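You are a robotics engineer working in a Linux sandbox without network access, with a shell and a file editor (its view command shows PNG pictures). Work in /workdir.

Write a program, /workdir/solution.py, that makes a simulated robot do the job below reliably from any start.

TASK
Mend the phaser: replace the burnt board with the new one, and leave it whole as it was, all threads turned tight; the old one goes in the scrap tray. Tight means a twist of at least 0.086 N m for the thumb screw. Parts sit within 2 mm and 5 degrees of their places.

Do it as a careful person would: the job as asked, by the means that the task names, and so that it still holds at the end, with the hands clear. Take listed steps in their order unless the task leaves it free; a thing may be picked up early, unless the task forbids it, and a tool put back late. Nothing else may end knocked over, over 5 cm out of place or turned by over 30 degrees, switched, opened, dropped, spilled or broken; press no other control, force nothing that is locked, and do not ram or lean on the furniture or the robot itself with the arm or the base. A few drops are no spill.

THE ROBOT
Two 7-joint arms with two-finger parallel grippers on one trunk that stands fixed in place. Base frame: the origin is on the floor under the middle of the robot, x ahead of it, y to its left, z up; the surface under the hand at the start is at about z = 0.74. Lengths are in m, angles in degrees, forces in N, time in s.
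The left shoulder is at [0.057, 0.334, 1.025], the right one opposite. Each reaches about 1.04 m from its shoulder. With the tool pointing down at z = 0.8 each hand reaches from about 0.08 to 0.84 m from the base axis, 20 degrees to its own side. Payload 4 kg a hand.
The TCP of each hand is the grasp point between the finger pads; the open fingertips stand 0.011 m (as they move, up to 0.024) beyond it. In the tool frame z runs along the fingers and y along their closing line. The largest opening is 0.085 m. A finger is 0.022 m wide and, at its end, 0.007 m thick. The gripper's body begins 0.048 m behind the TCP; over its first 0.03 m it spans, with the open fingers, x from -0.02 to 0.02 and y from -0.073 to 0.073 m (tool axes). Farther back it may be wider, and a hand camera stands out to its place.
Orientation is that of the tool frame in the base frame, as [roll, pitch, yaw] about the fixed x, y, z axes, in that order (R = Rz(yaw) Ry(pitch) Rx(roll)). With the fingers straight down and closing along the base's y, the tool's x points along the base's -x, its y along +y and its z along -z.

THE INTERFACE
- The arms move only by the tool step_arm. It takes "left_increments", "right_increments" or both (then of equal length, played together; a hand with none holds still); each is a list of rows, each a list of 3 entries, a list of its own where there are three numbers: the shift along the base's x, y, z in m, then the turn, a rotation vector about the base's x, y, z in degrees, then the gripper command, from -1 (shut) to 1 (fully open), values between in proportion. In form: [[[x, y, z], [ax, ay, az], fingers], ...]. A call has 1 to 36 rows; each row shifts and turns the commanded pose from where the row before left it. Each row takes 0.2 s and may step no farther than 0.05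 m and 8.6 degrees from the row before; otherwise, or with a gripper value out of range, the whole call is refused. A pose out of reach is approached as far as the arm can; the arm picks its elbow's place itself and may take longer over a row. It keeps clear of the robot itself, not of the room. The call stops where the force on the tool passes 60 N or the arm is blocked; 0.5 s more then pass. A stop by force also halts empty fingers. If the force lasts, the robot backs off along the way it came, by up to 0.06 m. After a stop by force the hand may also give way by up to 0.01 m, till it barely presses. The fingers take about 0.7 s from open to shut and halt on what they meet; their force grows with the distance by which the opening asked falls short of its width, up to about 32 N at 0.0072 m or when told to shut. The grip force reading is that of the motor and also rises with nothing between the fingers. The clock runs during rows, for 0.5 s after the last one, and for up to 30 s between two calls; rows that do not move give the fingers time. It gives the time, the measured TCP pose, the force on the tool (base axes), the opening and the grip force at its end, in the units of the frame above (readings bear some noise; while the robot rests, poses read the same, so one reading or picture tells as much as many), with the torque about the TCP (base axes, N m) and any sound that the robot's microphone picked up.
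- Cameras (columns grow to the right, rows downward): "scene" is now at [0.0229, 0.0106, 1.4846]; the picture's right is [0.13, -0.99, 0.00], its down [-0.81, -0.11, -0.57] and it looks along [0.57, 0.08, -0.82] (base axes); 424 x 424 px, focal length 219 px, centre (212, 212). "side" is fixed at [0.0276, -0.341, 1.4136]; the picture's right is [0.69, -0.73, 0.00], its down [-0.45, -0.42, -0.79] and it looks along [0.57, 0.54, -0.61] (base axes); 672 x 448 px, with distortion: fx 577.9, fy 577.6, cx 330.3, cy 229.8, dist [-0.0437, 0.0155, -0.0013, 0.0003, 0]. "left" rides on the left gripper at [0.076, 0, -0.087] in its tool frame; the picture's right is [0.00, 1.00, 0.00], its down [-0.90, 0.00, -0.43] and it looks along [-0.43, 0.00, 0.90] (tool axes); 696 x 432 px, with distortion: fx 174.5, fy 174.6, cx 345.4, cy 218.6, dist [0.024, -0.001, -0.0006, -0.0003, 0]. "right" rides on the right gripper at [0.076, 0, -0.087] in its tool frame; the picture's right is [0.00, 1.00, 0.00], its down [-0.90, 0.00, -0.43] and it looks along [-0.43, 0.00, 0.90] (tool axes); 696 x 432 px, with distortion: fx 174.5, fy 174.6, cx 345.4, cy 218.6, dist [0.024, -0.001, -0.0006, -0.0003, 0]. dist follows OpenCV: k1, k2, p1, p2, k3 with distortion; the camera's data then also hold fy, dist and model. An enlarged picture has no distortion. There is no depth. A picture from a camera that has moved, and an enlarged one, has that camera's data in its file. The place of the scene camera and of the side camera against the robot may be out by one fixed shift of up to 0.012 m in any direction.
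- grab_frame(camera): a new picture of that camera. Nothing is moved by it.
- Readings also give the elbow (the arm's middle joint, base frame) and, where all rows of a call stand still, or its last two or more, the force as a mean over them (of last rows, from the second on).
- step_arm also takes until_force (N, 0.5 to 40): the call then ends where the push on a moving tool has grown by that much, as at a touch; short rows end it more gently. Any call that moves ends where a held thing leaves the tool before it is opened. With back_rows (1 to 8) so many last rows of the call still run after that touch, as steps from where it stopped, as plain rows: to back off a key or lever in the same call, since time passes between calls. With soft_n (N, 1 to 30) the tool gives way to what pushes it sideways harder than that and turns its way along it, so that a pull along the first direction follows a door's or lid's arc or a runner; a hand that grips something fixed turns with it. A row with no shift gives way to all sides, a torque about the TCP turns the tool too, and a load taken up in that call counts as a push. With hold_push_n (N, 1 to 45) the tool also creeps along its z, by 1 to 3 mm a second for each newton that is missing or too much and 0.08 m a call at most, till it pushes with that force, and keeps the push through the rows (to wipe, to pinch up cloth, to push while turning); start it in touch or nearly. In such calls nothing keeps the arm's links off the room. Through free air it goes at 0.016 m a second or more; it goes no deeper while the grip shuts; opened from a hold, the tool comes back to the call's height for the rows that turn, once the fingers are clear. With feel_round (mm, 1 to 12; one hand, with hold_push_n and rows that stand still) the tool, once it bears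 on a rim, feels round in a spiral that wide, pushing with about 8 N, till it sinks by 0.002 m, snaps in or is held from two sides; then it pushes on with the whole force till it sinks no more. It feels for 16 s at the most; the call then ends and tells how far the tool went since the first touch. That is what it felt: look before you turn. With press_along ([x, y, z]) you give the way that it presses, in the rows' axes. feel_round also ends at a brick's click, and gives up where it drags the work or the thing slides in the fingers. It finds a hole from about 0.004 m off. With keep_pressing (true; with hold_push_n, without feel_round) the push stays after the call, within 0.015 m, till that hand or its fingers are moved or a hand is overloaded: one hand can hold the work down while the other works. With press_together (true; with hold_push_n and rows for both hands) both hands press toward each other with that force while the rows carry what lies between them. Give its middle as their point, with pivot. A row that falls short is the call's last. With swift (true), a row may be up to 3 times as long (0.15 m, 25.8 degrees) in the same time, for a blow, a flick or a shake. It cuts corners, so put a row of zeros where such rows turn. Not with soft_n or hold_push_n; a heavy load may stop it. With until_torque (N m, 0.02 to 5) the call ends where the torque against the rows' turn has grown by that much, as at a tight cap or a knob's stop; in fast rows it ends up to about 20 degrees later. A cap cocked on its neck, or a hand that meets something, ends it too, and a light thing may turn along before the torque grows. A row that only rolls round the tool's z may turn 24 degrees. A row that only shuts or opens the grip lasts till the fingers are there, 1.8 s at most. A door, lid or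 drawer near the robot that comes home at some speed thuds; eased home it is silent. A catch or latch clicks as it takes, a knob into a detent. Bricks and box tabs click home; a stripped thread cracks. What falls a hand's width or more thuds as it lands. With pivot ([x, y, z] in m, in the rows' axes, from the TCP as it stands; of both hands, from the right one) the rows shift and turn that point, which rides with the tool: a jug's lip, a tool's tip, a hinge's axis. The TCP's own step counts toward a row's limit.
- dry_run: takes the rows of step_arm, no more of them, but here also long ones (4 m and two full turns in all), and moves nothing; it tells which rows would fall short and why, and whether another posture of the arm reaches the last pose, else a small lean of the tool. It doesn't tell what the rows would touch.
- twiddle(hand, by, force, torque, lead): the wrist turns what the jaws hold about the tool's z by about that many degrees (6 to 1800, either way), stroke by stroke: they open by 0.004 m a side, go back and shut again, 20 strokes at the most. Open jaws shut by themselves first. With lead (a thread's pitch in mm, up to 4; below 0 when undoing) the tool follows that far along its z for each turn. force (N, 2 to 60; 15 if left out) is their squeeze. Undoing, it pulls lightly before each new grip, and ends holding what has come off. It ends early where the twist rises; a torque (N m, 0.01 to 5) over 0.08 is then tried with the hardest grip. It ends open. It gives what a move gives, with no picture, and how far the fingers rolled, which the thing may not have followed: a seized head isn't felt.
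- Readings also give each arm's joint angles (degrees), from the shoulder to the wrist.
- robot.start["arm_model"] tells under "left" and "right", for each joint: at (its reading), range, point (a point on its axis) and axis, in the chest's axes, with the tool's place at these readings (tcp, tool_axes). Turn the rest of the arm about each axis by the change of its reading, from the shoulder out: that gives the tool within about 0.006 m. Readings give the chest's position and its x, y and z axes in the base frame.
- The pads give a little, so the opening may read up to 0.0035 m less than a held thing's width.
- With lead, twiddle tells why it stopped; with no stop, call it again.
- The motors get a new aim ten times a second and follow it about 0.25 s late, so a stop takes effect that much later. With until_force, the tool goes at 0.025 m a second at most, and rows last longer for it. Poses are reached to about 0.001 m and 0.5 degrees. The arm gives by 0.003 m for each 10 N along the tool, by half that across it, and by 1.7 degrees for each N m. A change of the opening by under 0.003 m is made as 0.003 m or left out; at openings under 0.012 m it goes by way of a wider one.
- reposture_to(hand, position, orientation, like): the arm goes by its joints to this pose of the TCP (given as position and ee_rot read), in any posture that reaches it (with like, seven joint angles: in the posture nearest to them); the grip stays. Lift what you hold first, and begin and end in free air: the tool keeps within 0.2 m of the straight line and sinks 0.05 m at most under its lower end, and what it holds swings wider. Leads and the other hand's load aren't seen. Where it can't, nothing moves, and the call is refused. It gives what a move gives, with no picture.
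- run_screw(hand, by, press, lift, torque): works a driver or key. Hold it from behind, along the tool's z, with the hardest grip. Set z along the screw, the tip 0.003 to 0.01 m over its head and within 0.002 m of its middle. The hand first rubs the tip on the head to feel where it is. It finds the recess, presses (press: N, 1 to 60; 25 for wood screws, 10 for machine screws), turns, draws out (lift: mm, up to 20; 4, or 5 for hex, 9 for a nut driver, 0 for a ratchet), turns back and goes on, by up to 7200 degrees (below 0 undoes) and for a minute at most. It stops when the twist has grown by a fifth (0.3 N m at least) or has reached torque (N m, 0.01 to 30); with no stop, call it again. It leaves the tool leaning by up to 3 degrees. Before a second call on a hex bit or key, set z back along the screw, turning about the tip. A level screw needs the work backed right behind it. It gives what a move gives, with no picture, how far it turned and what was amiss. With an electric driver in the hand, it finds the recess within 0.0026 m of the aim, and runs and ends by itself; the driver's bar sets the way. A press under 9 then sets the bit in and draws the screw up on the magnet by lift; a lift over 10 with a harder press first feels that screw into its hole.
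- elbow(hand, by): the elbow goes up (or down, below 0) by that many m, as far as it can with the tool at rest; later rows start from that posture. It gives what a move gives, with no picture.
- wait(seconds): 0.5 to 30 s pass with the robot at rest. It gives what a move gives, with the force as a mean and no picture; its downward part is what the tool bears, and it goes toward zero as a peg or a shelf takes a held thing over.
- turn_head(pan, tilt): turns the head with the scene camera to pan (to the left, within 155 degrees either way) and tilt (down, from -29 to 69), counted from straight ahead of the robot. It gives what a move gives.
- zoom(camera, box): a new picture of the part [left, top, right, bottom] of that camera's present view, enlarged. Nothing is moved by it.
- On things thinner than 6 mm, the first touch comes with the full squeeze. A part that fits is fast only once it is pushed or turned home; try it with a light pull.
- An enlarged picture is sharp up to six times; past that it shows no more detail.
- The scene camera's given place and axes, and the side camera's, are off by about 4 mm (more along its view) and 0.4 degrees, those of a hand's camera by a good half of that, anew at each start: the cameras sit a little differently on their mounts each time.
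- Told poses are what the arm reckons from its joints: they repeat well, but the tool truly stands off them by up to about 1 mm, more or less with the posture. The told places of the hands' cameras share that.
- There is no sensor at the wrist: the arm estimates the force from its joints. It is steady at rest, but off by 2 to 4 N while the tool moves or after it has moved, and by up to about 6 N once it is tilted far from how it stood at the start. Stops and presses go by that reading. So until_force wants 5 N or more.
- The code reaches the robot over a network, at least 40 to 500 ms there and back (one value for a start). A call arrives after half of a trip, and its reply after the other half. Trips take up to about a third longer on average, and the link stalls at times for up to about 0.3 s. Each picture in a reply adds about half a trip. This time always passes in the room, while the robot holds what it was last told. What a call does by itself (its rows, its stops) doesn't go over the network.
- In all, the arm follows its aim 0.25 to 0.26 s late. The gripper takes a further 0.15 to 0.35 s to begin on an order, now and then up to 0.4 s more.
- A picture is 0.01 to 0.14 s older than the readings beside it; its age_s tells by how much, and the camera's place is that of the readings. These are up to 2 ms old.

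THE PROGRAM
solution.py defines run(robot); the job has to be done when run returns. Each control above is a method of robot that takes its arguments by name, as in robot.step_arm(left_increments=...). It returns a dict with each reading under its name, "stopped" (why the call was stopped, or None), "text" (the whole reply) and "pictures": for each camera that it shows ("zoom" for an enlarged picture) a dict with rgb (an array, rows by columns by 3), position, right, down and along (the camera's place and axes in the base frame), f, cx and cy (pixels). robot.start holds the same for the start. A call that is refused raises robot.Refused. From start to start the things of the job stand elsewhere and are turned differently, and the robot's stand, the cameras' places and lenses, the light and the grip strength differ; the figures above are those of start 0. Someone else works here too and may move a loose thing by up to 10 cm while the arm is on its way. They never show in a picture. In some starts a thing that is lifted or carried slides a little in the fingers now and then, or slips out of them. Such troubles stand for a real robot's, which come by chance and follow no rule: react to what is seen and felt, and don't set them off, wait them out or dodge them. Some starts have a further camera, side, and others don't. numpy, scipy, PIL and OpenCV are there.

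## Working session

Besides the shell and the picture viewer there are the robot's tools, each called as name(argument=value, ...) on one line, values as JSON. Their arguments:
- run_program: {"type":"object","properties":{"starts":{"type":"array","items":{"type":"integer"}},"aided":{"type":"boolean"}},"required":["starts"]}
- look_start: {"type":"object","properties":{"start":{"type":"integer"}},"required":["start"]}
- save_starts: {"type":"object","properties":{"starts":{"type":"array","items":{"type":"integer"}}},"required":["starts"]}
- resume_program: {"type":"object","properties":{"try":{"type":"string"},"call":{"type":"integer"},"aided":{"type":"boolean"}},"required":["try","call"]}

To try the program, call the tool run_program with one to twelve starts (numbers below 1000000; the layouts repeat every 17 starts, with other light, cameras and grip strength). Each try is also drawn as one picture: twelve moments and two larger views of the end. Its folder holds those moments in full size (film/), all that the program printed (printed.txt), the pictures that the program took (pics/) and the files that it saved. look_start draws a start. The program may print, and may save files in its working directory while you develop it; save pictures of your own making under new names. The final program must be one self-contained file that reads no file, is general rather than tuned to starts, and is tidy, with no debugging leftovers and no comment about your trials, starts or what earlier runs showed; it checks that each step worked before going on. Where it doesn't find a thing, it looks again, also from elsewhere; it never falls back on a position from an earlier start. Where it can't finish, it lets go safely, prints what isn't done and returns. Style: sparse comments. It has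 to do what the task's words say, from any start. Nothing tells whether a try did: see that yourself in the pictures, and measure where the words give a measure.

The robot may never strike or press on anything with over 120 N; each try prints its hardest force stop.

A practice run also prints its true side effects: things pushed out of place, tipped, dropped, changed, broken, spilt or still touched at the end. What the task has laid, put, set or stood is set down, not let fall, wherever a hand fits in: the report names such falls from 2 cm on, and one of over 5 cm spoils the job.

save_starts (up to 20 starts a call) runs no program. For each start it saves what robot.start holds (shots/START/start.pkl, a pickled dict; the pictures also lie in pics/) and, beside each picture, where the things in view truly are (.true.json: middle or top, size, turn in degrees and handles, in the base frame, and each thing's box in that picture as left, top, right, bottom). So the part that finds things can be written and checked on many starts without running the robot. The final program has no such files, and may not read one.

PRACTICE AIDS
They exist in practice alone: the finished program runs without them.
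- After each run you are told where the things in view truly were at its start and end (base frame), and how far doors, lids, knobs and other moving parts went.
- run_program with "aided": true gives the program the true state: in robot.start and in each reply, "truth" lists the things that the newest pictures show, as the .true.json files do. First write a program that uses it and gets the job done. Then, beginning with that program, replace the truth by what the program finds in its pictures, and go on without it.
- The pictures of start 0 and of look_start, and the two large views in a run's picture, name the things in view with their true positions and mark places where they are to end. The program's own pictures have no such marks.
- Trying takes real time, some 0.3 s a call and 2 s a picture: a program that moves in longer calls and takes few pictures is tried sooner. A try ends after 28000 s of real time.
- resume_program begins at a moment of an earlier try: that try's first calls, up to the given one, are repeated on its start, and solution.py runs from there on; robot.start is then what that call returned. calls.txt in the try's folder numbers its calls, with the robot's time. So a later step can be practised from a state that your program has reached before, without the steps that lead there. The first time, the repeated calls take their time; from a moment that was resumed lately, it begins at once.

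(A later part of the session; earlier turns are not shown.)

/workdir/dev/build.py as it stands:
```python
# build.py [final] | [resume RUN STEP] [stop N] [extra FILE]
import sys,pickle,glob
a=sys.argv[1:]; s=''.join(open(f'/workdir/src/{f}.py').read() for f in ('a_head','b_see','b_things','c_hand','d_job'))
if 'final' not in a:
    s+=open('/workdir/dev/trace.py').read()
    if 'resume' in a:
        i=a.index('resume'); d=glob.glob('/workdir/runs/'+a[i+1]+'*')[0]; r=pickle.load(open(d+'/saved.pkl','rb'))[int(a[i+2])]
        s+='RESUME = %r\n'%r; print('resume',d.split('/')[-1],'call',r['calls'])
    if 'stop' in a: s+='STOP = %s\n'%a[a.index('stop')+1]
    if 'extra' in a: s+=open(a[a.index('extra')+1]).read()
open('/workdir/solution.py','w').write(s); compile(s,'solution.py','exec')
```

```bash
cd /workdir && python dev/build.py final && wc -l solution.py && sed -n 1,420p solution.py
```

```text
1410 solution.py
"""Mend the phaser: open it, swap the burnt board for the new one, close it and tighten both thumb screws."""
from collections import namedtuple
from contextlib import suppress
from itertools import product

import cv2
import numpy as np
from scipy.optimize import least_squares
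from scipy.spatial.transform import Rotation as Rot

TABLE = 0.74
UP = np.array([0.0, 0.0, 1.0])
DOWN = Rot.from_euler('xyz', [180, 0, 180], degrees=True)
TIP = 0.024     # from the TCP out to the fingertips
WRIST = 0.3335  # from the fingertips back to the wrist's centre
CAMERA = np.array([0.0757, 0, -0.0872 - TIP])  # from the fingertips, in tool axes
REACH = 0.726   # from the shoulder to the wrist's centre, with the elbow still bent
POSTURE = np.array([-70, 25, -90, 105, 25, 85, 155])  # joint angles at rest, with the elbow up and out


class Stuck(Exception):
    """The job can't go on."""


class Lost(Exception):
    """A thing has left the fingers or isn't where it was put. Carries the thing and its last pose."""


class Pose(namedtuple('Pose', 'xy z yaw')):
    """Where a thing stands. At yaw 0 its long side runs along y."""

    def point(self, x=0.0, y=0.0, z=0.0):
        return at(self.xy + turned(self.yaw) @ [x, y], self.z + z)

    def moved(self, x=0.0, y=0.0, z=0.0):
        return Pose(self.point(x, y)[:2], self.z + z, self.yaw)


def turned(yaw):
    c, s = np.cos(np.radians(yaw)), np.sin(np.radians(yaw))
    return np.array([[c, -s], [s, c]])


def wrap(angle, period=360.0):
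    return (angle + period / 2) % period - period / 2


def bearing(vector):
    return float(np.degrees(np.arctan2(vector[1], vector[0])))


def at(xy, z):
    return np.array([xy[0], xy[1], z])


def apart(a, b):
    return float(np.linalg.norm(np.asarray(a)[:2] - np.asarray(b)[:2]))


def attitude(yaw, lean=(0, 0)):
    """The tool pointing down, turned by yaw, then leant by a level rotation vector."""
    return Rot.from_rotvec([lean[0], lean[1], 0], degrees=True) * Rot.from_euler('z', yaw, degrees=True) * DOWN


def blurred(image, sigma):
    return cv2.GaussianBlur(image, (0, 0), sigma)


class View:
    """One picture with its camera."""

    def __init__(self, picture, shift=(0, 0, 0), tool=None):
        self.rgb = picture['rgb']
        self.position = np.array(picture['position'], float) + shift
        self.axes = np.array([picture['right'], picture['down'], picture['along']], float)
        self.focal = np.array([picture['f'], picture.get('fy', picture['f'])], float)
        self.centre = np.array([picture['cx'], picture['cy']], float)
        self.dist = picture.get('dist')
        self.tool = tool
        self.logs = np.log(blurred(self.rgb.astype(np.float32), 0.8) + 12)
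        tints = (self.logs - self.logs[..., 1:2])[::4, ::4].reshape(-1, 3)
        greys = tints[np.abs(tints).max(1) < 0.2]
        if len(greys) > 0.05 * len(tints):
            self.logs -= np.median(greys, axis=0)

    def project(self, points):
        local = (np.asarray(points) - self.position) @ self.axes.T
        xy = local[..., :2] / np.maximum(local[..., 2:], 1e-3)
        if self.dist is not None:
            r2 = np.minimum((xy ** 2).sum(-1, keepdims=True), 9)
            xy = xy * (1 + self.dist[0] * r2 + self.dist[1] * r2 ** 2)
        return xy * self.focal + self.centre

    def sample(self, points):
        """The logarithms of red, green and blue where a grid of points is seen."""
        pixels = (self.project(points) - 0.5).astype(np.float32)
        return cv2.remap(self.logs, pixels, None, cv2.INTER_LINEAR, borderMode=cv2.BORDER_REPLICATE)

    def shows(self, points):
        """Which points lie in the picture and aren't behind the camera's own fingers."""
        pixels = self.project(points)
        seen = ((pixels > 2) & (pixels < np.array(self.rgb.shape[1::-1]) - 2)).all(-1)
        if self.tool:
            position, rot, width = self.tool
            eye, ray = rot.inv().apply(self.position - position), (points - self.position) @ rot.as_matrix()
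            for back, low, high in ((0.012, 0.0255, 0.009), (0.014, 0.016, 0.021), (0.021, -0.012, 0.04)):
                for side in (-1, 1):
                    corners = np.array([[-back, side * (width / 2 - 0.001), -0.05], [back, side * (width / 2 + high), low]])
                    first, second = (corners[0] - eye) / (ray + 1e-9), (corners[1] - eye) / (ray + 1e-9)
                    seen &= np.minimum(first, second).max(-1) > np.minimum(np.maximum(first, second).min(-1), 1)
        return seen

    def box(self, point, half):
        """The part of the picture that shows this much to either side of a point."""
        height, width = self.rgb.shape[:2]
        u, v = self.project(point)
        across = half * self.focal[0] / ((point - self.position) @ self.axes[2])
        across = int(np.clip(across, width / 12, width / 2 - 1))
        tall = int(round(across * height / width))
        u, v = int(np.clip(u, across, width - across)), int(np.clip(v, tall, height - tall))
        return [u - across, v - tall, u + across, v + tall]


Blob = namedtuple('Blob', 'xy long short yaw fill')


class Plan:
    """A view laid flat on a level plane, with its colours sorted."""

    def __init__(self, view, xy, half, z, cell):
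        self.cell, self.origin = cell, np.asarray(xy)[:2] - half
        steps = np.arange(int(2 * half / cell) + 1) * cell
        self.grid = np.dstack([*np.meshgrid(self.origin[0] + steps, self.origin[1] + steps), np.full((len(steps),) * 2, z)])
        self.logs, self.seen = view.sample(self.grid), view.shows(self.grid)
        red, green, blue = self.logs.transpose(2, 0, 1)
        self.warm, self.yellow, self.light = red - green, green - blue, self.logs.max(-1)
        self.red = self.seen & (self.warm > 0.37) & (self.yellow < 0.3 * self.warm)
        self.orange = self.seen & (self.warm > 0.37) & ~self.red
        self.wood = self.seen & (self.warm > 0.1) & (self.warm < 0.37) & (self.yellow > 0.2)
        self.green = self.seen & (self.warm < -0.17) & (self.yellow > 0.12)
        self.olive = self.seen & (np.abs(self.warm) < 0.12) & (self.yellow > 0.17)

    def dark(self, size, by=0.5):
        """Patches narrower than a size that are darker than what lies round them."""
        kernel = np.ones((int(size / self.cell) | 1,) * 2, np.uint8)
        return self.seen & (cv2.morphologyEx(self.light, cv2.MORPH_BLACKHAT, kernel) > by)

    def blobs(self, mask, tidy=0.002):
        size = max(1, int(round(tidy / self.cell))) | 1
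        mask = cv2.morphologyEx(mask.astype(np.uint8), cv2.MORPH_OPEN, np.ones((size, size), np.uint8))
        found = []
        for outline in cv2.findContours(mask, cv2.RETR_LIST, cv2.CHAIN_APPROX_SIMPLE)[0]:
            area = -cv2.contourArea(outline, True)
            if area > 3:
                middle, (a, b), angle = cv2.minAreaRect(outline)
                found.append(Blob(self.origin + np.array(middle) * self.cell, (max(a, b) + 1) * self.cell,
                                  (min(a, b) + 1) * self.cell, wrap(angle + 90 * (a > b), 180), area / (a * b)))
        return found

    def share(self, mask, xy, inner, outer):
        """How much of a ring round a point lies in a mask."""
        distance = np.linalg.norm(self.grid[..., :2] - xy, axis=-1)
        ring = self.seen & (distance >= inner) & (distance <= outer)
        return mask[ring].mean() if ring.any() else 0.0


# An outline is a table of edge points: x, y, z, the outward normal's x and y, and a flag:
# 1 if the edge only shows when it faces the camera, -1 if only when it faces away.
def rectangle(width, length, z, facing=0, corner=0.0015, y=0.0, step=0.002):
    points = []
    across, along = (np.arange(corner - size / 2, size / 2 - corner + 1e-6, step) for size in (width, length))
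    for side in (-1, 1):
        points += [[side * width / 2, y + t, z, side, 0, facing] for t in along]
        points += [[t, y + side * length / 2, z, 0, side, facing] for t in across]
    return np.array(points)


def slab(width, length, thickness, **shape):
    """The silhouette of a flat thing: its far edges at the top, its near ones at the bottom."""
    return np.vstack([rectangle(width, length, 0, -1, **shape), rectangle(width, length, -thickness, 1, **shape)])


def circle(radius, z, count=32):
    angle = np.arange(count) * 2 * np.pi / count
    return np.array([[radius * c, radius * s, z, c, s, 0] for c, s in zip(np.cos(angle), np.sin(angle))])


def pair(outline, y):
    return [outline + [0, side * y, 0, 0, 0, 0] for side in (-1, 1)]


def placed(outline, pose):
    turn = turned(pose.yaw)
    points = np.c_[outline[:, :2] @ turn.T + pose.xy, outline[:, 2] + pose.z]
    return points, np.c_[outline[:, 3:5] @ turn.T, np.zeros(len(outline))]


def edges(view, outline, pose, span):
    """The usable points of an outline, offsets across it, and the contrast at each offset."""
    points, normals = placed(outline, pose)
    usable = view.shows(points) & (outline[:, 5] * ((view.position - points) * normals).sum(1) >= 0)
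    if usable.sum() < 8:
        return None
    points, normals = points[usable], normals[usable]
    step = 0.5 * np.median(np.linalg.norm(points - view.position, axis=1)) / view.focal[0]
    offsets = np.arange(-int(span / step) - 4, int(span / step) + 5) * step
    grid = points[:, None] + offsets[:, None] * normals[:, None]
    along = 3 * step * np.cross(normals, UP)[:, None]
    logs = sum(view.sample(grid + k * along) for k in (-1, 0, 1)) / 3
    return usable, offsets[3:-3], np.linalg.norm(logs[:, 6:] - logs[:, :-6], axis=-1)


def align(view, outline, pose, span, swing, rise):
    """The pose near a guess at which an outline meets the most contrast, and that contrast."""
    sight = view.position - pose.point()
    found = edges(view, outline, pose, span + (np.radians(swing) + rise / sight[2]) * np.abs(outline[:, :2]).max())
    if found is None:
        return pose, 0.0
    usable, offsets, contrast = found
    contrast = cv2.blur(np.tanh(contrast / 0.4), (3, 1))
    points, normals = placed(outline[usable], pose)
    arms = points - pose.point()
    effects = np.c_[normals[:, :2], np.radians(np.cross(arms, normals)[:, 2]), (arms * normals).sum(1) / sight[2]]
    shifts, swings = 2 * max(round(span / 0.0005), 8) + 1, 2 * int(np.radians(swing) * np.abs(outline[:, :2]).max() / 0.0005) + 3
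    ranges = [np.linspace(-limit, limit, count if limit else 1)
              for limit, count in ((span, shifts), (span, shifts), (swing, swings), (rise, 9))]
    tries = np.array(np.meshgrid(*ranges)).reshape(4, -1).T
    index = np.clip(np.round((tries @ effects.T - offsets[0]) / (offsets[1] - offsets[0])).astype(int), 0, len(offsets) - 1)
    scores = contrast[np.arange(len(points)), index].sum(1)
    x, y, turn, up = tries[scores.argmax()]
    return Pose(pose.xy + [x, y] + up * sight[:2] / sight[2], pose.z + up, pose.yaw + turn), scores.max()


def edge_points(view, outline, pose, span):
    """The points of an outline that show an edge close by, the rays to those edges, and how many were usable."""
    found = edges(view, outline, pose, span)
    if found is None:
        return outline[:0], np.zeros((0, 3)), len(outline)
    usable, offsets, contrast = found
    index = (contrast * (1 - 0.5 * (offsets / span) ** 2)).argmax(1).clip(1, len(offsets) - 2)
    before, peak, after = (contrast[np.arange(len(index)), index + k] for k in (-1, 0, 1))
    sharp = (peak > 0.07) & (peak >= before) & (peak >= after)
    offset = offsets[index] + (offsets[1] - offsets[0]) * (after - before) / (2 * np.maximum(2 * peak - before - after, 1e-6))
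    points, normals = placed(outline[usable], pose)
    return outline[usable][sharp], (points + offset[:, None] * normals - view.position)[sharp], usable.sum()


def misses(points, rays, eye, pose):
    """How far outside an outline's points the rays pass."""
    spots, normals = placed(points, pose)
    return ((eye + rays * ((spots[:, 2] - eye[2]) / rays[:, 2])[:, None] - spots) * normals).sum(1)


def fit(view, outline, pose, span=0.0024, swing=2.0, rise=0.0):
    """Fit an outline to a view. Gives the pose and the share of the outline that was seen in its place."""
    pose = align(view, outline, pose, span, swing, rise)[0]
    for window in (0.0012, 0.0007, 0.0005):
        points, rays, count = edge_points(view, outline, pose, window)
        if len(points) < 8:
            return pose, 0.0

        def varied(v):
            return Pose(pose.xy + v[:2] / 1000, pose.z + bool(rise) * v[2] / 1000, pose.yaw + bool(swing) * v[3])

        result = least_squares(lambda v: np.r_[1000 * misses(points, rays, view.position, varied(v)), 0.05 * v],
                               np.zeros(4), loss='cauchy', f_scale=0.2)
        pose = varied(result.x)
    return pose, (np.abs(result.fun[:-4]) < 0.35).sum() / count


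def camera_error(views, outline, poses, z):
    """How far a hand's camera sits off its told place, in tool axes, from a rolled and an unrolled view of one thing.
    The arm's told height varies with the roll, so only the unrolled view is tied to the thing's height."""
    found = [edge_points(view, outline, pose, 0.0006) for view, pose in zip(views, poses)]
    xy, yaw = np.mean([pose.xy for pose in poses], axis=0), poses[0].yaw

    def residuals(v):
        return 1000 * np.concatenate([
            misses(points, rays, view.position + view.tool[1].apply(v[:3] / 1000), Pose(xy + v[3:5] / 1000, height, yaw + turn))
            for view, (points, rays, _), height, turn in zip(views, found, (z + v[5] / 1000, z), v[6:])])

    rough = least_squares(residuals, np.zeros(8))
    return least_squares(residuals, rough.x, loss='cauchy', f_scale=0.2).x[:3] / 1000


# Heights are those of the pedal's rim, the plate's top, a board's top face and a screw head's underside.
RIM = TABLE + 0.0675
PLATE_ON, PLATE_DOWN = RIM + 0.004, TABLE + 0.0062
BOARD_IN, BOARD_DOWN = RIM - 0.019, TABLE + 0.0085
BLOCK_TOP, TRAY_FLOOR = TABLE + 0.018, TABLE + 0.004
SCREW_AT, SOCKETS_AT, PLUG_AT, PARKED_AT = 0.0525, 0.014, 0.022, 0.022
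JIG = (0.042, 0.072)  # from the pedal's middle to the outside of the jig's walls
HEAD_TOP, HEAD_MIDDLE, SHANK, THREAD, PITCH = 0.0135, 0.009, 0.009, 0.0045, 0.0007

PAD = rectangle(0.0337, 0.0435, 0.0085, corner=0.003)
PAD_ENDS = PAD[PAD[:, 3] == 0]
HOLE = circle(0.00255, 0, count=16)
LID = rectangle(0.058, 0.118, 0, corner=0.005, step=0.003)
LOOSE_LID = np.vstack([slab(0.058, 0.118, 0.004, corner=0.005, step=0.003), *pair(HOLE, SCREW_AT), PAD_ENDS])
CLOSED = np.vstack([LID[np.abs(LID[:, 0]) > 0.013], PAD_ENDS])
CASE = np.vstack([LID, rectangle(0.0529, 0.1129, 0, corner=0.003, step=0.003), *pair(circle(0.0019, 0, count=16), SCREW_AT)])
SOCKETS = np.vstack([rectangle(0.0205, 0.0049, -0.0208, corner=0.0008, y=SOCKETS_AT + PLUG_AT, step=0.001),
                     rectangle(0.0115, 0.0049, -0.0208, corner=0.0008, y=SOCKETS_AT - PLUG_AT, step=0.001)])
BOARD = rectangle(0.044, 0.058, 0, step=0.0015)
DRILLED = np.vstack([rectangle(0.044, 0.084, 0), rectangle(0.044, 0.084, -0.018, 1), *pair(HOLE, PARKED_AT)])


def spot_plates(plan):
    found = []
    for pad in plan.blobs(plan.dark(0.05) & ~plan.orange, 0.006):
        if 0.034 < pad.long < 0.06 and 0.026 < pad.short < 0.052 and pad.fill > 0.7:
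            ends = [min(plan.share(plan.orange, pad.xy + turned(pad.yaw + turn) @ [0, side * 0.038], 0, 0.008)
                        for side in (-1, 1)) for turn in (0, 90)]
            if max(ends) > 0.4:
                found.append(pad._replace(yaw=wrap(pad.yaw + 90 * np.argmax(ends), 180)))
    return found


def spot_pedals(plan):
    """Plates with the wooden jig round them rather than the white of a card."""
    return [pad for pad in spot_plates(plan) if plan.share(plan.wood, pad.xy, 0.04, 0.08) > 0.12
            and plan.share(~plan.wood & (plan.light > np.percentile(plan.light[plan.orange], 90)), pad.xy, 0.07, 0.1) < 0.4]


def spot_blocks(plan):
    return [b for b in plan.blobs(plan.wood, 0.004) if 0.076 < b.long < 0.098 and 0.03 < b.short < 0.068 and b.fill > 0.55]


def spot_trays(plan):
    """Red trays, placed by their near side, since the fingers may hide the far one."""
    return [b._replace(xy=b.xy + turned(b.yaw) @ [max(0.104 - b.short, 0) / 2, 0])
            for b in plan.blobs(plan.red, 0.004) if 0.1 < b.long < 0.16 and 0.055 < b.short < 0.14]


def spot_new_boards(plan):
    return [cap for cap in plan.blobs(plan.red | plan.orange, 0.004) if 0.012 < cap.short and cap.long < 0.036
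            and plan.share(plan.green, cap.xy, 0.013, 0.024) > 0.12]


def spot_burnt_boards(plan):
    """Rusty caps with a little green left near them."""
    rust = plan.seen & (np.abs(plan.warm - 0.33) < 0.16) & (np.abs(plan.yellow - 0.15) < 0.09) & (plan.warm > plan.yellow + 0.04)
    rust = cv2.medianBlur(rust.astype(np.uint8), int(0.003 / plan.cell) | 1)
    return [cap for cap in plan.blobs(rust, 0.005) if 0.011 < cap.short and cap.long < 0.032
            and plan.share(plan.green, cap.xy, 0.02, 0.036) > 0.01]


def spot_scrap(plan):
    """Boards with the tray's red all round them."""
    return [b for b in plan.blobs(plan.seen & ~plan.red, 0.004) if 0.05 < b.long < 0.07 and 0.036 < b.short < 0.058
            and plan.share(plan.red, b.xy, 0.03, 0.04) > 0.5]


def spot_plate_undersides(plan):
    """Orange frames round a panel of bare metal."""
    frames = plan.blobs(cv2.dilate(plan.orange.astype(np.uint8), None), 0)
    return [b for b in frames if 0.11 < b.long < 0.13 and 0.052 < b.short < 0.072
            and all(plan.share(plan.orange, b.xy + turned(b.yaw) @ [0, y], 0, 0.012) < 0.2 for y in (-0.03, 0, 0.03))]


def spot_board_undersides(plan, colour):
    return [b for b in plan.blobs(colour, 0.003) if 0.05 < b.long < 0.068 and 0.04 < b.short < 0.056 and b.fill > 0.7
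            and plan.share(colour, b.xy, 0, 0.01) > 0.8]


# grip and top: the heights of the fingertips and of the handle's top over the thing's own; hang: how far it reaches below that
Grasp = namedtuple('Grasp', 'opening width grip top hang radius')
BY_HEAD = Grasp(0.027, 0.0165, 0.002, HEAD_TOP, SHANK, 0.01)
BY_PAD = Grasp(0.06, 0.044, 0.002, 0.009, 0.0065, 0.066)
BY_CAP = Grasp(0.028, 0.018, 0.0035, 0.0155, 0.0085, 0.037)
EDGE_GRIP = 0.0075  # how far the fingertips reach past a thing that is held by its edges

# down: its height on the table; level: how far above that its spotted part lies; half: how much a close look takes in
Thing = namedtuple('Thing', 'name outline spot down level half grasp')
PEDAL = Thing('pedal', CLOSED, spot_plates, PLATE_ON, 0.007, 0.08, None)
BLOCK = Thing('screw block', DRILLED, spot_blocks, BLOCK_TOP, -0.004, 0.07, None)
TRAY = Thing('scrap tray', None, spot_trays, TRAY_FLOOR, 0.012, 0.2, None)
SCREW = Thing('thumb screw', None, None, BLOCK_TOP, 0.0, 0.04, BY_HEAD)
PLATE = Thing('back plate', LOOSE_LID, spot_plates, PLATE_DOWN, 0.007, 0.08, BY_PAD)
NEW_BOARD = Thing('new board', BOARD, spot_new_boards, BOARD_DOWN, 0.01, 0.06, BY_CAP)
BURNT_BOARD = Thing('burnt board', BOARD, spot_burnt_boards, BOARD_DOWN, 0.012, 0.06, BY_CAP)
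SCRAP = BURNT_BOARD._replace(spot=spot_scrap, down=TRAY_FLOOR + BY_CAP.hang, level=0.0)


def upturned(thing, thickness, width, spotter):
    """The same thing standing on its handle, to be taken by its long edges."""
    grasp = Grasp(width + 0.012, width, -EDGE_GRIP - thickness, 0.007, thickness + thing.grasp.top, thing.grasp.radius)
    return thing._replace(outline=None, spot=spotter, down=TABLE + grasp.hang, level=0.0, grasp=grasp)


SIDES = {thing.name: (thing, upturned(thing, *underside)) for thing, *underside in (
    (PLATE, 0.004, 0.058, spot_plate_undersides),
    (NEW_BOARD, 0.0016, 0.044, lambda plan: spot_board_undersides(plan, plan.green)),
    (BURNT_BOARD, 0.0016, 0.044, lambda plan: spot_board_undersides(plan, plan.olive)))}


def spot(view, thing, guess, within):
    """The rough pose of the thing that lies nearest to a guess, or None."""
    cell = max(0.0006, np.linalg.norm(guess.point() - view.position) / view.focal[0] * 0.7)
    found = thing.spot(Plan(view, guess.xy, within + 0.08, guess.z + thing.level, cell))
    blob = min((b for b in found if apart(b.xy, guess.xy) < within), key=lambda b: apart(b.xy, guess.xy), default=None)
    return blob and Pose(blob.xy, guess.z, blob.yaw)


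def triangulate(views, thing, guess):
    """The rough pose of a thing at the height where two views agree on it, or None."""
    pairs = [[spot(view, thing, guess._replace(z=z), 0.1) for view in views] for z in np.arange(TABLE + 0.001, RIM + 0.02, 0.004)]
    agreed = [(apart(a.xy, b.xy), a._replace(xy=(a.xy + b.xy) / 2)) for a, b in pairs if a and b and apart(a.xy, b.xy) < 0.012]
    return min(agreed, key=lambda pair: pair[0])[1] if agreed else None


def measure(view, thing, guess):
    """The exact pose of a thing in a close view, or None."""
    rough = spot(view, thing, guess, 0.04)
    if rough is None or thing.outline is None:
        return rough
    if thing.outline is BOARD:
        turns = [align(view, BOARD, rough._replace(yaw=yaw), 0.004, 4, 0) for yaw in range(-90, 90, 9)]
        rough = max(turns, key=lambda turn: turn[1])[0]
    elif thing is BLOCK:
```

run_program(starts=[167,168,169,170,171,172,173,174,175,176,177,178])

```text
start 167: the program ran to its end; ended at 1060 s after 364 calls; force stops 0; side effects: none; picture: runs/091_start167/film.png
truly, at the start (base frame, m): back plate middle [0.6, -0.01, 0.813], turned -90.0 degrees; new board middle [0.578, 0.14, 0.752], turned 51.0 degrees; thumb screw middle [0.6, 0.043, 0.813], turned -90.0 degrees; thumb screw middle [0.6, -0.063, 0.813], turned -90.0 degrees; scrap top [0.662, -0.193, 0.744], turned -90.0 degrees; screw block middle [0.555, -0.18, 0.749], turned -90.0 degrees; pole piece middle [0.582, -0.296, 0.759], turned -90.0 degrees; pole piece middle [0.582, -0.328, 0.759], turned -90.0 degrees; pole piece middle [0.618, -0.296, 0.759], turned -90.0 degrees; pole piece middle [0.618, -0.328, 0.759], turned -90.0 degrees; pole piece middle [0.582, -0.36, 0.759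], turned -90.0 degrees; pole block middle [0.6, -0.344, 0.748], turned -90.0 degrees; pole piece middle [0.618, -0.36, 0.759], turned -90.0 degrees; scrap tray middle [0.662, -0.193, 0.751], turned -90.0 degrees; pole piece middle [0.582, -0.392, 0.759], turned -90.0 degrees; phaser pedal middle [0.6, -0.01, 0.783], turned -90.0 degrees
truly, at the end (base frame, m): back plate middle [0.6, -0.009, 0.813], turned -90.0 degrees; new board middle [0.599, 0.004, 0.792], turned -90.0 degrees; thumb screw middle [0.6, 0.043, 0.813], turned 51.0 degrees; thumb screw middle [0.6, -0.062, 0.813], turned 37.0 degrees; burnt board middle [0.66, -0.192, 0.756], turned -91.0 degrees; scrap top [0.662, -0.193, 0.744], turned -90.0 degrees; bush nut middle [0.545, 0.449, 0.752], turned -39.0 degrees; bone top nut middle [0.565, 0.401, 0.753], turned 0.0 degrees; pole piece middle [0.582, -0.36, 0.759], turned -90.0 degrees; pole piece middle [0.582, -0.392, 0.759], turned -90.0 degrees; pole piece middle [0.582, -0.328, 0.759], turned -90.0 degrees; pole piece middle [0.582, -0.296, 0.759], turned -90.0 degrees; bush nut middle [0.545, 0.491, 0.752], turned -56.0 degrees; ukulele neck middle [0.46, 0.598, 0.767], turned -90.0 degrees; bush washer middle [0.583, 0.449, 0.757], turned -90.0 degrees; pole block middle [0.6, -0.344, 0.748], turned -90.0 degrees

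start 168: the program ran to its end; ended at 916 s after 360 calls; force stops 0; side effects: none; picture: runs/091_start168/film.png
truly, at the start (base frame, m): back plate middle [0.6, -0.01, 0.813], turned -90.0 degrees; new board middle [0.655, 0.185, 0.752], turned -120.0 degrees; thumb screw middle [0.6, 0.043, 0.813], turned -90.0 degrees; thumb screw middle [0.6, -0.063, 0.813], turned -90.0 degrees; scrap top [0.662, -0.193, 0.744], turned -90.0 degrees; phaser pedal middle [0.6, -0.01, 0.783], turned -90.0 degrees; bone top nut middle [0.565, 0.401, 0.753], turned 0.0 degrees; screw block middle [0.555, -0.18, 0.749], turned -90.0 degrees; bush nut middle [0.545, 0.449, 0.752], turned -39.0 degrees; bush washer middle [0.583, 0.449, 0.757], turned -90.0 degrees; pole piece middle [0.582, -0.296, 0.759], turned -90.0 degrees; bush nut middle [0.545, 0.491, 0.752], turned -56.0 degrees; pole piece middle [0.582, -0.328, 0.759], turned -90.0 degrees; bush washer middle [0.583, 0.491, 0.757], turned -90.0 degrees; pole piece middle [0.618, -0.296, 0.759], turned -90.0 degrees; fittings board middle [0.565, 0.485, 0.748], turned -90.0 degrees
truly, at the end (base frame, m): back plate middle [0.6, -0.009, 0.813], turned -89.0 degrees; new board middle [0.599, 0.004, 0.792], turned -90.0 degrees; thumb screw middle [0.599, 0.043, 0.813], turned 51.0 degrees; thumb screw middle [0.6, -0.062, 0.813], turned 36.0 degrees; burnt board middle [0.66, -0.193, 0.756], turned -90.0 degrees; scrap top [0.662, -0.193, 0.744], turned -90.0 degrees; bush nut middle [0.545, 0.449, 0.752], turned -39.0 degrees; bone top nut middle [0.565, 0.401, 0.753], turned 0.0 degrees; pole piece middle [0.582, -0.36, 0.759], turned -90.0 degrees; pole piece middle [0.582, -0.328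, 0.759], turned -90.0 degrees; pole piece middle [0.582, -0.392, 0.759], turned -90.0 degrees; pole piece middle [0.582, -0.296, 0.759], turned -90.0 degrees; bush nut middle [0.545, 0.491, 0.752], turned -56.0 degrees; ukulele neck middle [0.46, 0.598, 0.767], turned -90.0 degrees; bush washer middle [0.583, 0.449, 0.757], turned -90.0 degrees; pole block middle [0.6, -0.344, 0.748], turned -90.0 degrees

start 169: the program ran to its end; ended at 1155 s after 431 calls; force stops 0; side effects: none; picture: runs/091_start169/film.png
truly, at the start (base frame, m): back plate middle [0.55, -0.01, 0.813], turned -90.0 degrees; new board middle [0.43, 0.026, 0.752], turned 76.0 degrees; thumb screw middle [0.55, 0.043, 0.813], turned -90.0 degrees; thumb screw middle [0.55, -0.063, 0.813], turned -90.0 degrees; scrap top [0.612, -0.193, 0.744], turned -90.0 degrees; phaser pedal middle [0.55, -0.01, 0.783], turned -90.0 degrees; screw block middle [0.505, -0.18, 0.749], turned -90.0 degrees; pole piece middle [0.532, -0.296, 0.759], turned -90.0 degrees; pole piece middle [0.532, -0.328, 0.759], turned -90.0 degrees; pole piece middle [0.568, -0.296, 0.759], turned -90.0 degrees; pole piece middle [0.532, -0.36, 0.759], turned -90.0 degrees; pole piece middle [0.568, -0.328, 0.759], turned -90.0 degrees; pole block middle [0.55, -0.344, 0.748], turned -90.0 degrees; pole piece middle [0.532, -0.392, 0.759], turned -90.0 degrees; pole piece middle [0.568, -0.36, 0.759], turned -90.0 degrees; bone top nut middle [0.515, 0.401, 0.753], turned 0.0 degrees
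truly, at the end (base frame, m): back plate middle [0.55, -0.01, 0.813], turned -90.0 degrees; new board middle [0.549, 0.003, 0.792], turned -90.0 degrees; thumb screw middle [0.549, 0.042, 0.813], turned 61.0 degrees; thumb screw middle [0.55, -0.063, 0.813], turned 56.0 degrees; burnt board middle [0.609, -0.194, 0.756], turned -90.0 degrees; scrap top [0.612, -0.193, 0.744], turned -90.0 degrees; bone top nut middle [0.515, 0.401, 0.753], turned 0.0 degrees; pole piece middle [0.532, -0.36, 0.759], turned -90.0 degrees; pole piece middle [0.532, -0.328, 0.759], turned -90.0 degrees; bush nut middle [0.495, 0.449, 0.752], turned -39.0 degrees; pole piece middle [0.532, -0.392, 0.759], turned -90.0 degrees; pole piece middle [0.532, -0.296, 0.759], turned -90.0 degrees; bush washer middle [0.533, 0.449, 0.757], turned -90.0 degrees; bush nut middle [0.495, 0.491, 0.752], turned -56.0 degrees; pole piece middle [0.568, -0.36, 0.759], turned -90.0 degrees; pole block middle [0.55, -0.344, 0.748], turned -90.0 degrees

start 170: the program ran to its end; ended at 1019 s after 371 calls; force stops 0; side effects: none; picture: runs/091_start170/film.png
truly, at the start (base frame, m): back plate middle [0.55, 0.04, 0.813], turned -90.0 degrees; new board middle [0.582, 0.253, 0.752], turned 123.0 degrees; thumb screw middle [0.55, 0.093, 0.813], turned -90.0 degrees; thumb screw middle [0.55, -0.012, 0.813], turned -90.0 degrees; scrap top [0.612, -0.143, 0.744], turned -90.0 degrees; phaser pedal middle [0.55, 0.04, 0.783], turned -90.0 degrees; screw block middle [0.505, -0.13, 0.749], turned -90.0 degrees; pole piece middle [0.532, -0.246, 0.759], turned -90.0 degrees; pole piece middle [0.532, -0.278, 0.759], turned -90.0 degrees; pole piece middle [0.568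, -0.246, 0.759], turned -90.0 degrees; pole piece middle [0.568, -0.278, 0.759], turned -90.0 degrees; pole piece middle [0.532, -0.31, 0.759], turned -90.0 degrees; scrap tray middle [0.612, -0.143, 0.751], turned -90.0 degrees; pole block middle [0.55, -0.294, 0.748], turned -90.0 degrees; pole piece middle [0.568, -0.31, 0.759], turned -90.0 degrees; pole piece middle [0.532, -0.342, 0.759], turned -90.0 degrees
truly, at the end (base frame, m): back plate middle [0.55, 0.04, 0.813], turned -90.0 degrees; new board middle [0.55, 0.055, 0.792], turned -90.0 degrees; thumb screw middle [0.549, 0.093, 0.813], turned 52.0 degrees; thumb screw middle [0.55, -0.012, 0.813], turned 42.0 degrees; burnt board middle [0.61, -0.143, 0.756], turned -90.0 degrees; scrap top [0.612, -0.143, 0.744], turned -90.0 degrees; pole piece middle [0.532, -0.342, 0.759], turned -90.0 degrees; pole piece middle [0.532, -0.31, 0.759], turned -90.0 degrees; bone top nut middle [0.515, 0.451, 0.753], turned 0.0 degrees; pole piece middle [0.532, -0.278, 0.759], turned -90.0 degrees; bush nut middle [0.495, 0.499, 0.752], turned -39.0 degrees; pole piece middle [0.532, -0.246, 0.759], turned -90.0 degrees; pole piece middle [0.568, -0.342, 0.759], turned -90.0 degrees; pole piece middle [0.568, -0.31, 0.759], turned -90.0 degrees; pole block middle [0.55, -0.294, 0.748], turned -90.0 degrees; pole piece middle [0.568, -0.278, 0.759], turned -90.0 degrees

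start 171: the program ran to its end; ended at 1058 s after 366 calls; force stops 0; side effects: none; picture: runs/091_start171/film.png
truly, at the start (base frame, m): back plate middle [0.65, -0.06, 0.813], turned -90.0 degrees; new board middle [0.7, 0.105, 0.752], turned -19.0 degrees; thumb screw middle [0.65, -0.007, 0.813], turned -90.0 degrees; thumb screw middle [0.65, -0.113, 0.813], turned -90.0 degrees; scrap top [0.712, -0.243, 0.744], turned -90.0 degrees; bone top nut middle [0.615, 0.351, 0.753], turned 0.0 degrees; screw block middle [0.605, -0.23, 0.749], turned -90.0 degrees; bush nut middle [0.595, 0.399, 0.752], turned -39.0 degrees; phaser pedal middle [0.65, -0.06, 0.783], turned -90.0 degrees; pole piece middle [0.632, -0.346, 0.759], turned -90.0 degrees; bush washer middle [0.633, 0.399, 0.757], turned -90.0 degrees; bush nut middle [0.595, 0.441, 0.752], turned -56.0 degrees; pole piece middle [0.632, -0.378, 0.759], turned -90.0 degrees
truly, at the end (base frame, m): back plate middle [0.649, -0.06, 0.813], turned -90.0 degrees; new board middle [0.649, -0.046, 0.792], turned -90.0 degrees; thumb screw middle [0.649, -0.007, 0.813], turned 46.0 degrees; thumb screw middle [0.65, -0.112, 0.813], turned 44.0 degrees; burnt board middle [0.709, -0.243, 0.756], turned -90.0 degrees; scrap top [0.712, -0.243, 0.744], turned -90.0 degrees; ukulele neck middle [0.51, 0.548, 0.767], turned -90.0 degrees; neck stand middle [0.51, 0.532, 0.748], turned -90.0 degrees; bush nut middle [0.595, 0.399, 0.752], turned -39.0 degrees; bush nut middle [0.595, 0.441, 0.752], turned -56.0 degrees; bone top nut middle [0.615, 0.351, 0.753], turned 0.0 degrees; pole piece middle [0.632, -0.346, 0.759], turned -90.0 degrees; pole piece middle [0.632, -0.378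, 0.759], turned -90.0 degrees; bush nut middle [0.595, 0.483, 0.752], turned -73.0 degrees; pole piece middle [0.632, -0.41, 0.759], turned -90.0 degrees; bush washer middle [0.633, 0.399, 0.757], turned -90.0 degrees

start 172: the program ran to its end; ended at 1052 s after 389 calls; force stops 0; side effects: none; picture: runs/091_start172/film.png
truly, at the start (base frame, m): back plate middle [0.55, -0.06, 0.813], turned -90.0 degrees; new board middle [0.309, 0.004, 0.752], turned -45.0 degrees; thumb screw middle [0.55, -0.007, 0.813], turned -90.0 degrees; thumb screw middle [0.55, -0.112, 0.813], turned -90.0 degrees; scrap top [0.612, -0.243, 0.744], turned -90.0 degrees; screw block middle [0.505, -0.23, 0.749], turned -90.0 degrees; pole piece middle [0.532, -0.346, 0.759], turned -90.0 degrees; pole piece middle [0.568, -0.346, 0.759], turned -90.0 degrees; phaser pedal middle [0.55, -0.06, 0.783], turned -90.0 degrees; pole piece middle [0.532, -0.378, 0.759], turned -90.0 degrees; pole piece middle [0.568, -0.378, 0.759], turned -90.0 degrees; scrap tray middle [0.612, -0.243, 0.751], turned -90.0 degrees; pole piece middle [0.532, -0.41, 0.759], turned -90.0 degrees; pole block middle [0.55, -0.394, 0.748], turned -90.0 degrees; pole piece middle [0.568, -0.41, 0.759], turned -90.0 degrees; bone top nut middle [0.515, 0.351, 0.753], turned 0.0 degrees
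truly, at the end (base frame, m): back plate middle [0.549, -0.06, 0.813], turned -90.0 degrees; new board middle [0.549, -0.046, 0.792], turned -91.0 degrees; thumb screw middle [0.549, -0.007, 0.813], turned 41.0 degrees; thumb screw middle [0.55, -0.112, 0.813], turned 29.0 degrees; burnt board middle [0.61, -0.242, 0.756], turned -90.0 degrees; scrap top [0.612, -0.243, 0.744], turned -90.0 degrees; bush nut middle [0.495, 0.399, 0.752], turned -39.0 degrees; bone top nut middle [0.515, 0.351, 0.753], turned 0.0 degrees; bush nut middle [0.495, 0.441, 0.752], turned -56.0 degrees; pole piece middle [0.532, -0.346, 0.759], turned -90.0 degrees; pole piece middle [0.532, -0.378, 0.759], turned -90.0 degrees; ukulele neck middle [0.41, 0.548, 0.767], turned -90.0 degrees; pole piece middle [0.532, -0.41, 0.759], turned -90.0 degrees; bush washer middle [0.533, 0.399, 0.757], turned -90.0 degrees; pole piece middle [0.532, -0.442, 0.759], turned -90.0 degrees; bush nut middle [0.495, 0.483, 0.752], turned -73.0 degrees

start 173: the program ran to its end; ended at 923 s after 362 calls; force stops 0; side effects: none; picture: runs/091_start173/film.png
truly, at the start (base frame, m): back plate middle [0.6, -0.01, 0.813], turned -90.0 degrees; new board middle [0.663, 0.225, 0.752], turned -143.0 degrees; thumb screw middle [0.6, 0.043, 0.813], turned -90.0 degrees; thumb screw middle [0.6, -0.063, 0.813], turned -90.0 degrees; scrap top [0.662, -0.193, 0.744], turned -90.0 degrees; screw block middle [0.555, -0.18, 0.749], turned -90.0 degrees; pole piece middle [0.582, -0.296, 0.759], turned -90.0 degrees; pole piece middle [0.618, -0.296, 0.759], turned -90.0 degrees; pole piece middle [0.582, -0.328, 0.759], turned -90.0 degrees; phaser pedal middle [0.6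, -0.01, 0.783], turned -90.0 degrees; pole piece middle [0.618, -0.328, 0.759], turned -90.0 degrees; scrap tray middle [0.662, -0.193, 0.751], turned -90.0 degrees; pole piece middle [0.582, -0.36, 0.759], turned -90.0 degrees; pole block middle [0.6, -0.344, 0.748], turned -90.0 degrees; pole piece middle [0.618, -0.36, 0.759], turned -90.0 degrees; pole piece middle [0.582, -0.392, 0.759], turned -90.0 degrees
truly, at the end (base frame, m): back plate middle [0.6, -0.009, 0.813], turned -90.0 degrees; new board middle [0.6, 0.004, 0.792], turned -90.0 degrees; thumb screw middle [0.599, 0.043, 0.813], turned 52.0 degrees; thumb screw middle [0.6, -0.062, 0.813], turned 38.0 degrees; burnt board middle [0.661, -0.194, 0.756], turned -90.0 degrees; scrap top [0.662, -0.193, 0.744], turned -90.0 degrees; bush nut middle [0.545, 0.449, 0.752], turned -39.0 degrees; bone top nut middle [0.565, 0.401, 0.753], turned 0.0 degrees; pole piece middle [0.582, -0.36, 0.759], turned -90.0 degrees; pole piece middle [0.582, -0.328, 0.759], turned -90.0 degrees; pole piece middle [0.582, -0.392, 0.759], turned -90.0 degrees; pole piece middle [0.582, -0.296, 0.759], turned -90.0 degrees; bush nut middle [0.545, 0.491, 0.752], turned -56.0 degrees; ukulele neck middle [0.46, 0.598, 0.767], turned -90.0 degrees; bush washer middle [0.583, 0.449, 0.757], turned -90.0 degrees; pole block middle [0.6, -0.344, 0.748], turned -90.0 degrees

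start 174: the program ran to its end; ended at 966 s after 354 calls; force stops 0; side effects: none; picture: runs/091_start174/film.png
truly, at the start (base frame, m): back plate middle [0.7, -0.06, 0.813], turned -90.0 degrees; new board middle [0.589, 0.098, 0.752], turned 140.0 degrees; thumb screw middle [0.7, -0.007, 0.813], turned -90.0 degrees; thumb screw middle [0.7, -0.112, 0.813], turned -90.0 degrees; scrap top [0.762, -0.243, 0.744], turned -90.0 degrees; screw block middle [0.655, -0.23, 0.749], turned -90.0 degrees; bone top nut middle [0.665, 0.351, 0.753], turned 0.0 degrees; pole piece middle [0.682, -0.346, 0.759], turned -90.0 degrees
truly, at the end (base frame, m): back plate middle [0.7, -0.06, 0.813], turned -90.0 degrees; new board middle [0.7, -0.046, 0.792], turned -90.0 degrees; thumb screw middle [0.699, -0.007, 0.813], turned 57.0 degrees; thumb screw middle [0.7, -0.112, 0.813], turned 36.0 degrees; burnt board middle [0.761, -0.242, 0.756], turned -90.0 degrees; scrap top [0.763, -0.243, 0.744], turned -90.0 degrees; ukulele neck middle [0.56, 0.548, 0.767], turned -90.0 degrees; neck stand middle [0.56, 0.532, 0.748], turned -90.0 degrees; bush nut middle [0.645, 0.399, 0.752], turned -39.0 degrees; bush nut middle [0.645, 0.441, 0.752], turned -56.0 degrees; bone top nut middle [0.665, 0.351, 0.753], turned 0.0 degrees; bush nut middle [0.645, 0.483, 0.752], turned -73.0 degrees; pole piece middle [0.682, -0.346, 0.759], turned -90.0 degrees; pole piece middle [0.682, -0.378, 0.759], turned -90.0 degrees; pole piece middle [0.682, -0.41, 0.759], turned -90.0 degrees; bush washer middle [0.683, 0.399, 0.757], turned -90.0 degrees

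start 175: the program ran to its end; ended at 903 s after 372 calls; force stops 0; side effects: none; picture: runs/091_start175/film.png
truly, at the start (base frame, m): back plate middle [0.55, -0.01, 0.813], turned -90.0 degrees; new board middle [0.44, 0.178, 0.752], turned -11.0 degrees; thumb screw middle [0.55, 0.043, 0.813], turned -90.0 degrees; thumb screw middle [0.55, -0.063, 0.813], turned -90.0 degrees; scrap top [0.612, -0.193, 0.744], turned -90.0 degrees; screw block middle [0.505, -0.18, 0.749], turned -90.0 degrees; phaser pedal middle [0.55, -0.01, 0.783], turned -90.0 degrees; pole piece middle [0.532, -0.296, 0.759], turned -90.0 degrees; scrap tray middle [0.612, -0.193, 0.751], turned -90.0 degrees; pole piece middle [0.568, -0.296, 0.759], turned -90.0 degrees; pole piece middle [0.532, -0.328, 0.759], turned -90.0 degrees; pole piece middle [0.568, -0.328, 0.759], turned -90.0 degrees; pole piece middle [0.532, -0.36, 0.759], turned -90.0 degrees; pole block middle [0.55, -0.344, 0.748], turned -90.0 degrees; pole piece middle [0.568, -0.36, 0.759], turned -90.0 degrees; maple spacer middle [0.636, -0.348, 0.754], turned -90.0 degrees
truly, at the end (base frame, m): back plate middle [0.55, -0.011, 0.813], turned -90.0 degrees; new board middle [0.549, 0.004, 0.792], turned -89.0 degrees; thumb screw middle [0.549, 0.042, 0.813], turned 52.0 degrees; thumb screw middle [0.55, -0.063, 0.813], turned 32.0 degrees; burnt board middle [0.609, -0.193, 0.756], turned -90.0 degrees; scrap top [0.612, -0.193, 0.744], turned -90.0 degrees; bone top nut middle [0.515, 0.401, 0.753], turned 0.0 degrees; pole piece middle [0.532, -0.36, 0.759], turned -90.0 degrees; bush nut middle [0.495, 0.449, 0.752], turned -39.0 degrees; pole piece middle [0.532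, -0.392, 0.759], turned -90.0 degrees; pole piece middle [0.532, -0.328, 0.759], turned -90.0 degrees; pole piece middle [0.532, -0.296, 0.759], turned -90.0 degrees; bush washer middle [0.533, 0.449, 0.757], turned -90.0 degrees; bush nut middle [0.495, 0.491, 0.752], turned -56.0 degrees; pole piece middle [0.568, -0.36, 0.759], turned -90.0 degrees; pole block middle [0.55, -0.344, 0.748], turned -90.0 degrees

start 176: the program ran to its end; ended at 1085 s after 368 calls; force stops 0; side effects: none; picture: runs/091_start176/film.png
truly, at the start (base frame, m): back plate middle [0.65, 0.04, 0.813], turned -90.0 degrees; new board middle [0.488, 0.09, 0.752], turned 104.0 degrees; thumb screw middle [0.65, 0.093, 0.813], turned -90.0 degrees; thumb screw middle [0.65, -0.013, 0.813], turned -90.0 degrees; scrap top [0.712, -0.143, 0.744], turned -90.0 degrees; screw block middle [0.605, -0.13, 0.749], turned -90.0 degrees; pole piece middle [0.632, -0.246, 0.759], turned -90.0 degrees; pole piece middle [0.632, -0.278, 0.759], turned -90.0 degrees; pole piece middle [0.668, -0.246, 0.759], turned -90.0 degrees; pole piece middle [0.632, -0.31, 0.759], turned -90.0 degrees; pole piece middle [0.668, -0.278, 0.759], turned -90.0 degrees; pole block middle [0.65, -0.294, 0.748], turned -90.0 degrees; pole piece middle [0.632, -0.342, 0.759], turned -90.0 degrees; pole piece middle [0.668, -0.31, 0.759], turned -90.0 degrees; pole piece middle [0.668, -0.342, 0.759], turned -90.0 degrees; scrap tray middle [0.712, -0.143, 0.751], turned -90.0 degrees
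truly, at the end (base frame, m): back plate middle [0.65, 0.041, 0.813], turned -90.0 degrees; new board middle [0.65, 0.054, 0.792], turned -90.0 degrees; thumb screw middle [0.649, 0.093, 0.813], turned 132.0 degrees; thumb screw middle [0.65, -0.012, 0.813], turned 38.0 degrees; burnt board middle [0.708, -0.142, 0.756], turned -90.0 degrees; scrap top [0.713, -0.143, 0.744], turned -90.0 degrees; pole piece middle [0.632, -0.342, 0.759], turned -90.0 degrees; pole piece middle [0.632, -0.31, 0.759], turned -90.0 degrees; bone top nut middle [0.615, 0.451, 0.753], turned 0.0 degrees; bush nut middle [0.595, 0.499, 0.752], turned -39.0 degrees; pole piece middle [0.632, -0.278, 0.759], turned -90.0 degrees; pole piece middle [0.632, -0.246, 0.759], turned -90.0 degrees; bush nut middle [0.595, 0.541, 0.752], turned -56.0 degrees; pole piece middle [0.668, -0.342, 0.759], turned -90.0 degrees; pole block middle [0.65, -0.294, 0.748], turned -90.0 degrees; bush washer middle [0.633, 0.499, 0.757], turned -90.0 degrees

start 177: the program ran to its end; ended at 942 s after 389 calls; force stops 0; side effects: none; picture: runs/091_start177/film.png
truly, at the start (base frame, m): back plate middle [0.55, -0.01, 0.813], turned -90.0 degrees; new board middle [0.391, 0.035, 0.752], turned 162.0 degrees; thumb screw middle [0.55, 0.043, 0.813], turned -90.0 degrees; thumb screw middle [0.55, -0.062, 0.813], turned -90.0 degrees; scrap top [0.612, -0.193, 0.744], turned -90.0 degrees; pole piece middle [0.532, -0.296, 0.759], turned -90.0 degrees; screw block middle [0.505, -0.18, 0.749], turned -90.0 degrees; pole piece middle [0.568, -0.296, 0.759], turned -90.0 degrees; pole piece middle [0.532, -0.328, 0.759], turned -90.0 degrees; pole piece middle [0.568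, -0.328, 0.759], turned -90.0 degrees; pole piece middle [0.532, -0.36, 0.759], turned -90.0 degrees; scrap tray middle [0.612, -0.193, 0.751], turned -90.0 degrees; pole piece middle [0.568, -0.36, 0.759], turned -90.0 degrees; pole block middle [0.55, -0.344, 0.748], turned -90.0 degrees; pole piece middle [0.532, -0.392, 0.759], turned -90.0 degrees; phaser pedal middle [0.55, -0.01, 0.783], turned -90.0 degrees
truly, at the end (base frame, m): back plate middle [0.55, -0.01, 0.813], turned -90.0 degrees; new board middle [0.55, 0.004, 0.792], turned -89.0 degrees; thumb screw middle [0.549, 0.043, 0.813], turned 36.0 degrees; thumb screw middle [0.55, -0.062, 0.813], turned 36.0 degrees; burnt board middle [0.61, -0.193, 0.756], turned -90.0 degrees; scrap top [0.612, -0.193, 0.744], turned -90.0 degrees; bone top nut middle [0.515, 0.401, 0.753], turned 0.0 degrees; pole piece middle [0.532, -0.36, 0.759], turned -90.0 degrees; bush nut middle [0.495, 0.449, 0.752], turned -39.0 degrees; pole piece middle [0.532, -0.392, 0.759], turned -90.0 degrees; pole piece middle [0.532, -0.328, 0.759], turned -90.0 degrees; pole piece middle [0.532, -0.296, 0.759], turned -90.0 degrees; bush washer middle [0.533, 0.449, 0.757], turned -90.0 degrees; bush nut middle [0.495, 0.491, 0.752], turned -56.0 degrees; pole piece middle [0.568, -0.36, 0.759], turned -90.0 degrees; pole block middle [0.55, -0.344, 0.748], turned -90.0 degrees

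start 178: the program ran to its end; ended at 887 s after 361 calls; force stops 0; side effects: none; picture: runs/091_start178/film.png
truly, at the start (base frame, m): back plate middle [0.55, -0.11, 0.813], turned -90.0 degrees; new board middle [0.425, -0.056, 0.752], turned 94.0 degrees; thumb screw middle [0.55, -0.057, 0.813], turned -90.0 degrees; thumb screw middle [0.55, -0.162, 0.813], turned -90.0 degrees; scrap top [0.612, -0.293, 0.744], turned -90.0 degrees; screw block middle [0.505, -0.28, 0.749], turned -90.0 degrees; pole piece middle [0.532, -0.396, 0.759], turned -90.0 degrees; pole piece middle [0.568, -0.396, 0.759], turned -90.0 degrees; pole piece middle [0.532, -0.428, 0.759], turned -90.0 degrees; phaser pedal middle [0.55, -0.11, 0.783], turned -90.0 degrees; pole piece middle [0.568, -0.428, 0.759], turned -90.0 degrees; pole piece middle [0.532, -0.46, 0.759], turned -90.0 degrees; scrap tray middle [0.612, -0.293, 0.751], turned -90.0 degrees; pole block middle [0.55, -0.444, 0.748], turned -90.0 degrees; pole piece middle [0.568, -0.46, 0.759], turned -90.0 degrees; pole piece middle [0.532, -0.492, 0.759], turned -90.0 degrees
truly, at the end (base frame, m): back plate middle [0.55, -0.11, 0.813], turned -89.0 degrees; new board middle [0.55, -0.095, 0.792], turned -90.0 degrees; thumb screw middle [0.549, -0.057, 0.813], turned 64.0 degrees; thumb screw middle [0.55, -0.162, 0.813], turned 48.0 degrees; burnt board middle [0.61, -0.293, 0.756], turned -90.0 degrees; scrap top [0.612, -0.293, 0.744], turned -90.0 degrees; ukulele neck middle [0.41, 0.498, 0.767], turned -90.0 degrees; bush nut middle [0.495, 0.349, 0.752], turned -39.0 degrees; bush nut middle [0.495, 0.391, 0.752], turned -56.0 degrees; neck stand middle [0.41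, 0.482, 0.748], turned -90.0 degrees; bush nut middle [0.495, 0.433, 0.752], turned -73.0 degrees; pole piece middle [0.532, -0.396, 0.759], turned -90.0 degrees; bone top nut middle [0.515, 0.301, 0.753], turned 0.0 degrees; bush washer middle [0.533, 0.349, 0.757], turned -90.0 degrees; bush washer middle [0.533, 0.391, 0.757], turned -90.0 degrees; screw block middle [0.505, -0.28, 0.749], turned -89.0 degrees
```

```bash
cd /workdir && for d in runs/091_*; do echo "$d: $(wc -c < $d/printed.txt) $(head -c 300 $d/printed.txt | tr '\n' ' ')"; done; ls runs/091_start169; head -5 runs/091_start169/calls.txt; awk '{print $0}' runs/091_start169/calls.txt | cut -c1-70 | grep -n -i "twiddle\|reposture\|turn_head" | tr '\n' ';' | cut -c1-4000
```

```text
runs/091_start167: 0 
runs/091_start168: 0 
runs/091_start169: 0 
runs/091_start170: 0 
runs/091_start171: 0 
runs/091_start172: 0 
runs/091_start173: 0 
runs/091_start174: 0 
runs/091_start175: 0 
runs/091_start176: 0 
runs/091_start177: 0 
runs/091_start178: 0 
calls.txt
film
film.png
pics
printed.txt
solution.py
1 1.2 s wait
2 1.6 s grab_frame
3 3.3 s wait
4 3.7 s grab_frame
5 5.9 s step_arm
7:7 11.6 s turn_head;10:10 14.9 s turn_head;59:59 188.8 s twiddle;92:92 331.5 s twiddle;111:111 362.1 s turn_head;271:271 662.7 s turn_head;356:356 897.6 s twiddle;362:362 916.7 s twiddle;365:365 931.5 s twiddle;406:406 1094.0 s twiddle;412:412 1113.1 s twiddle;418:418 1131.8 s twiddle;
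```

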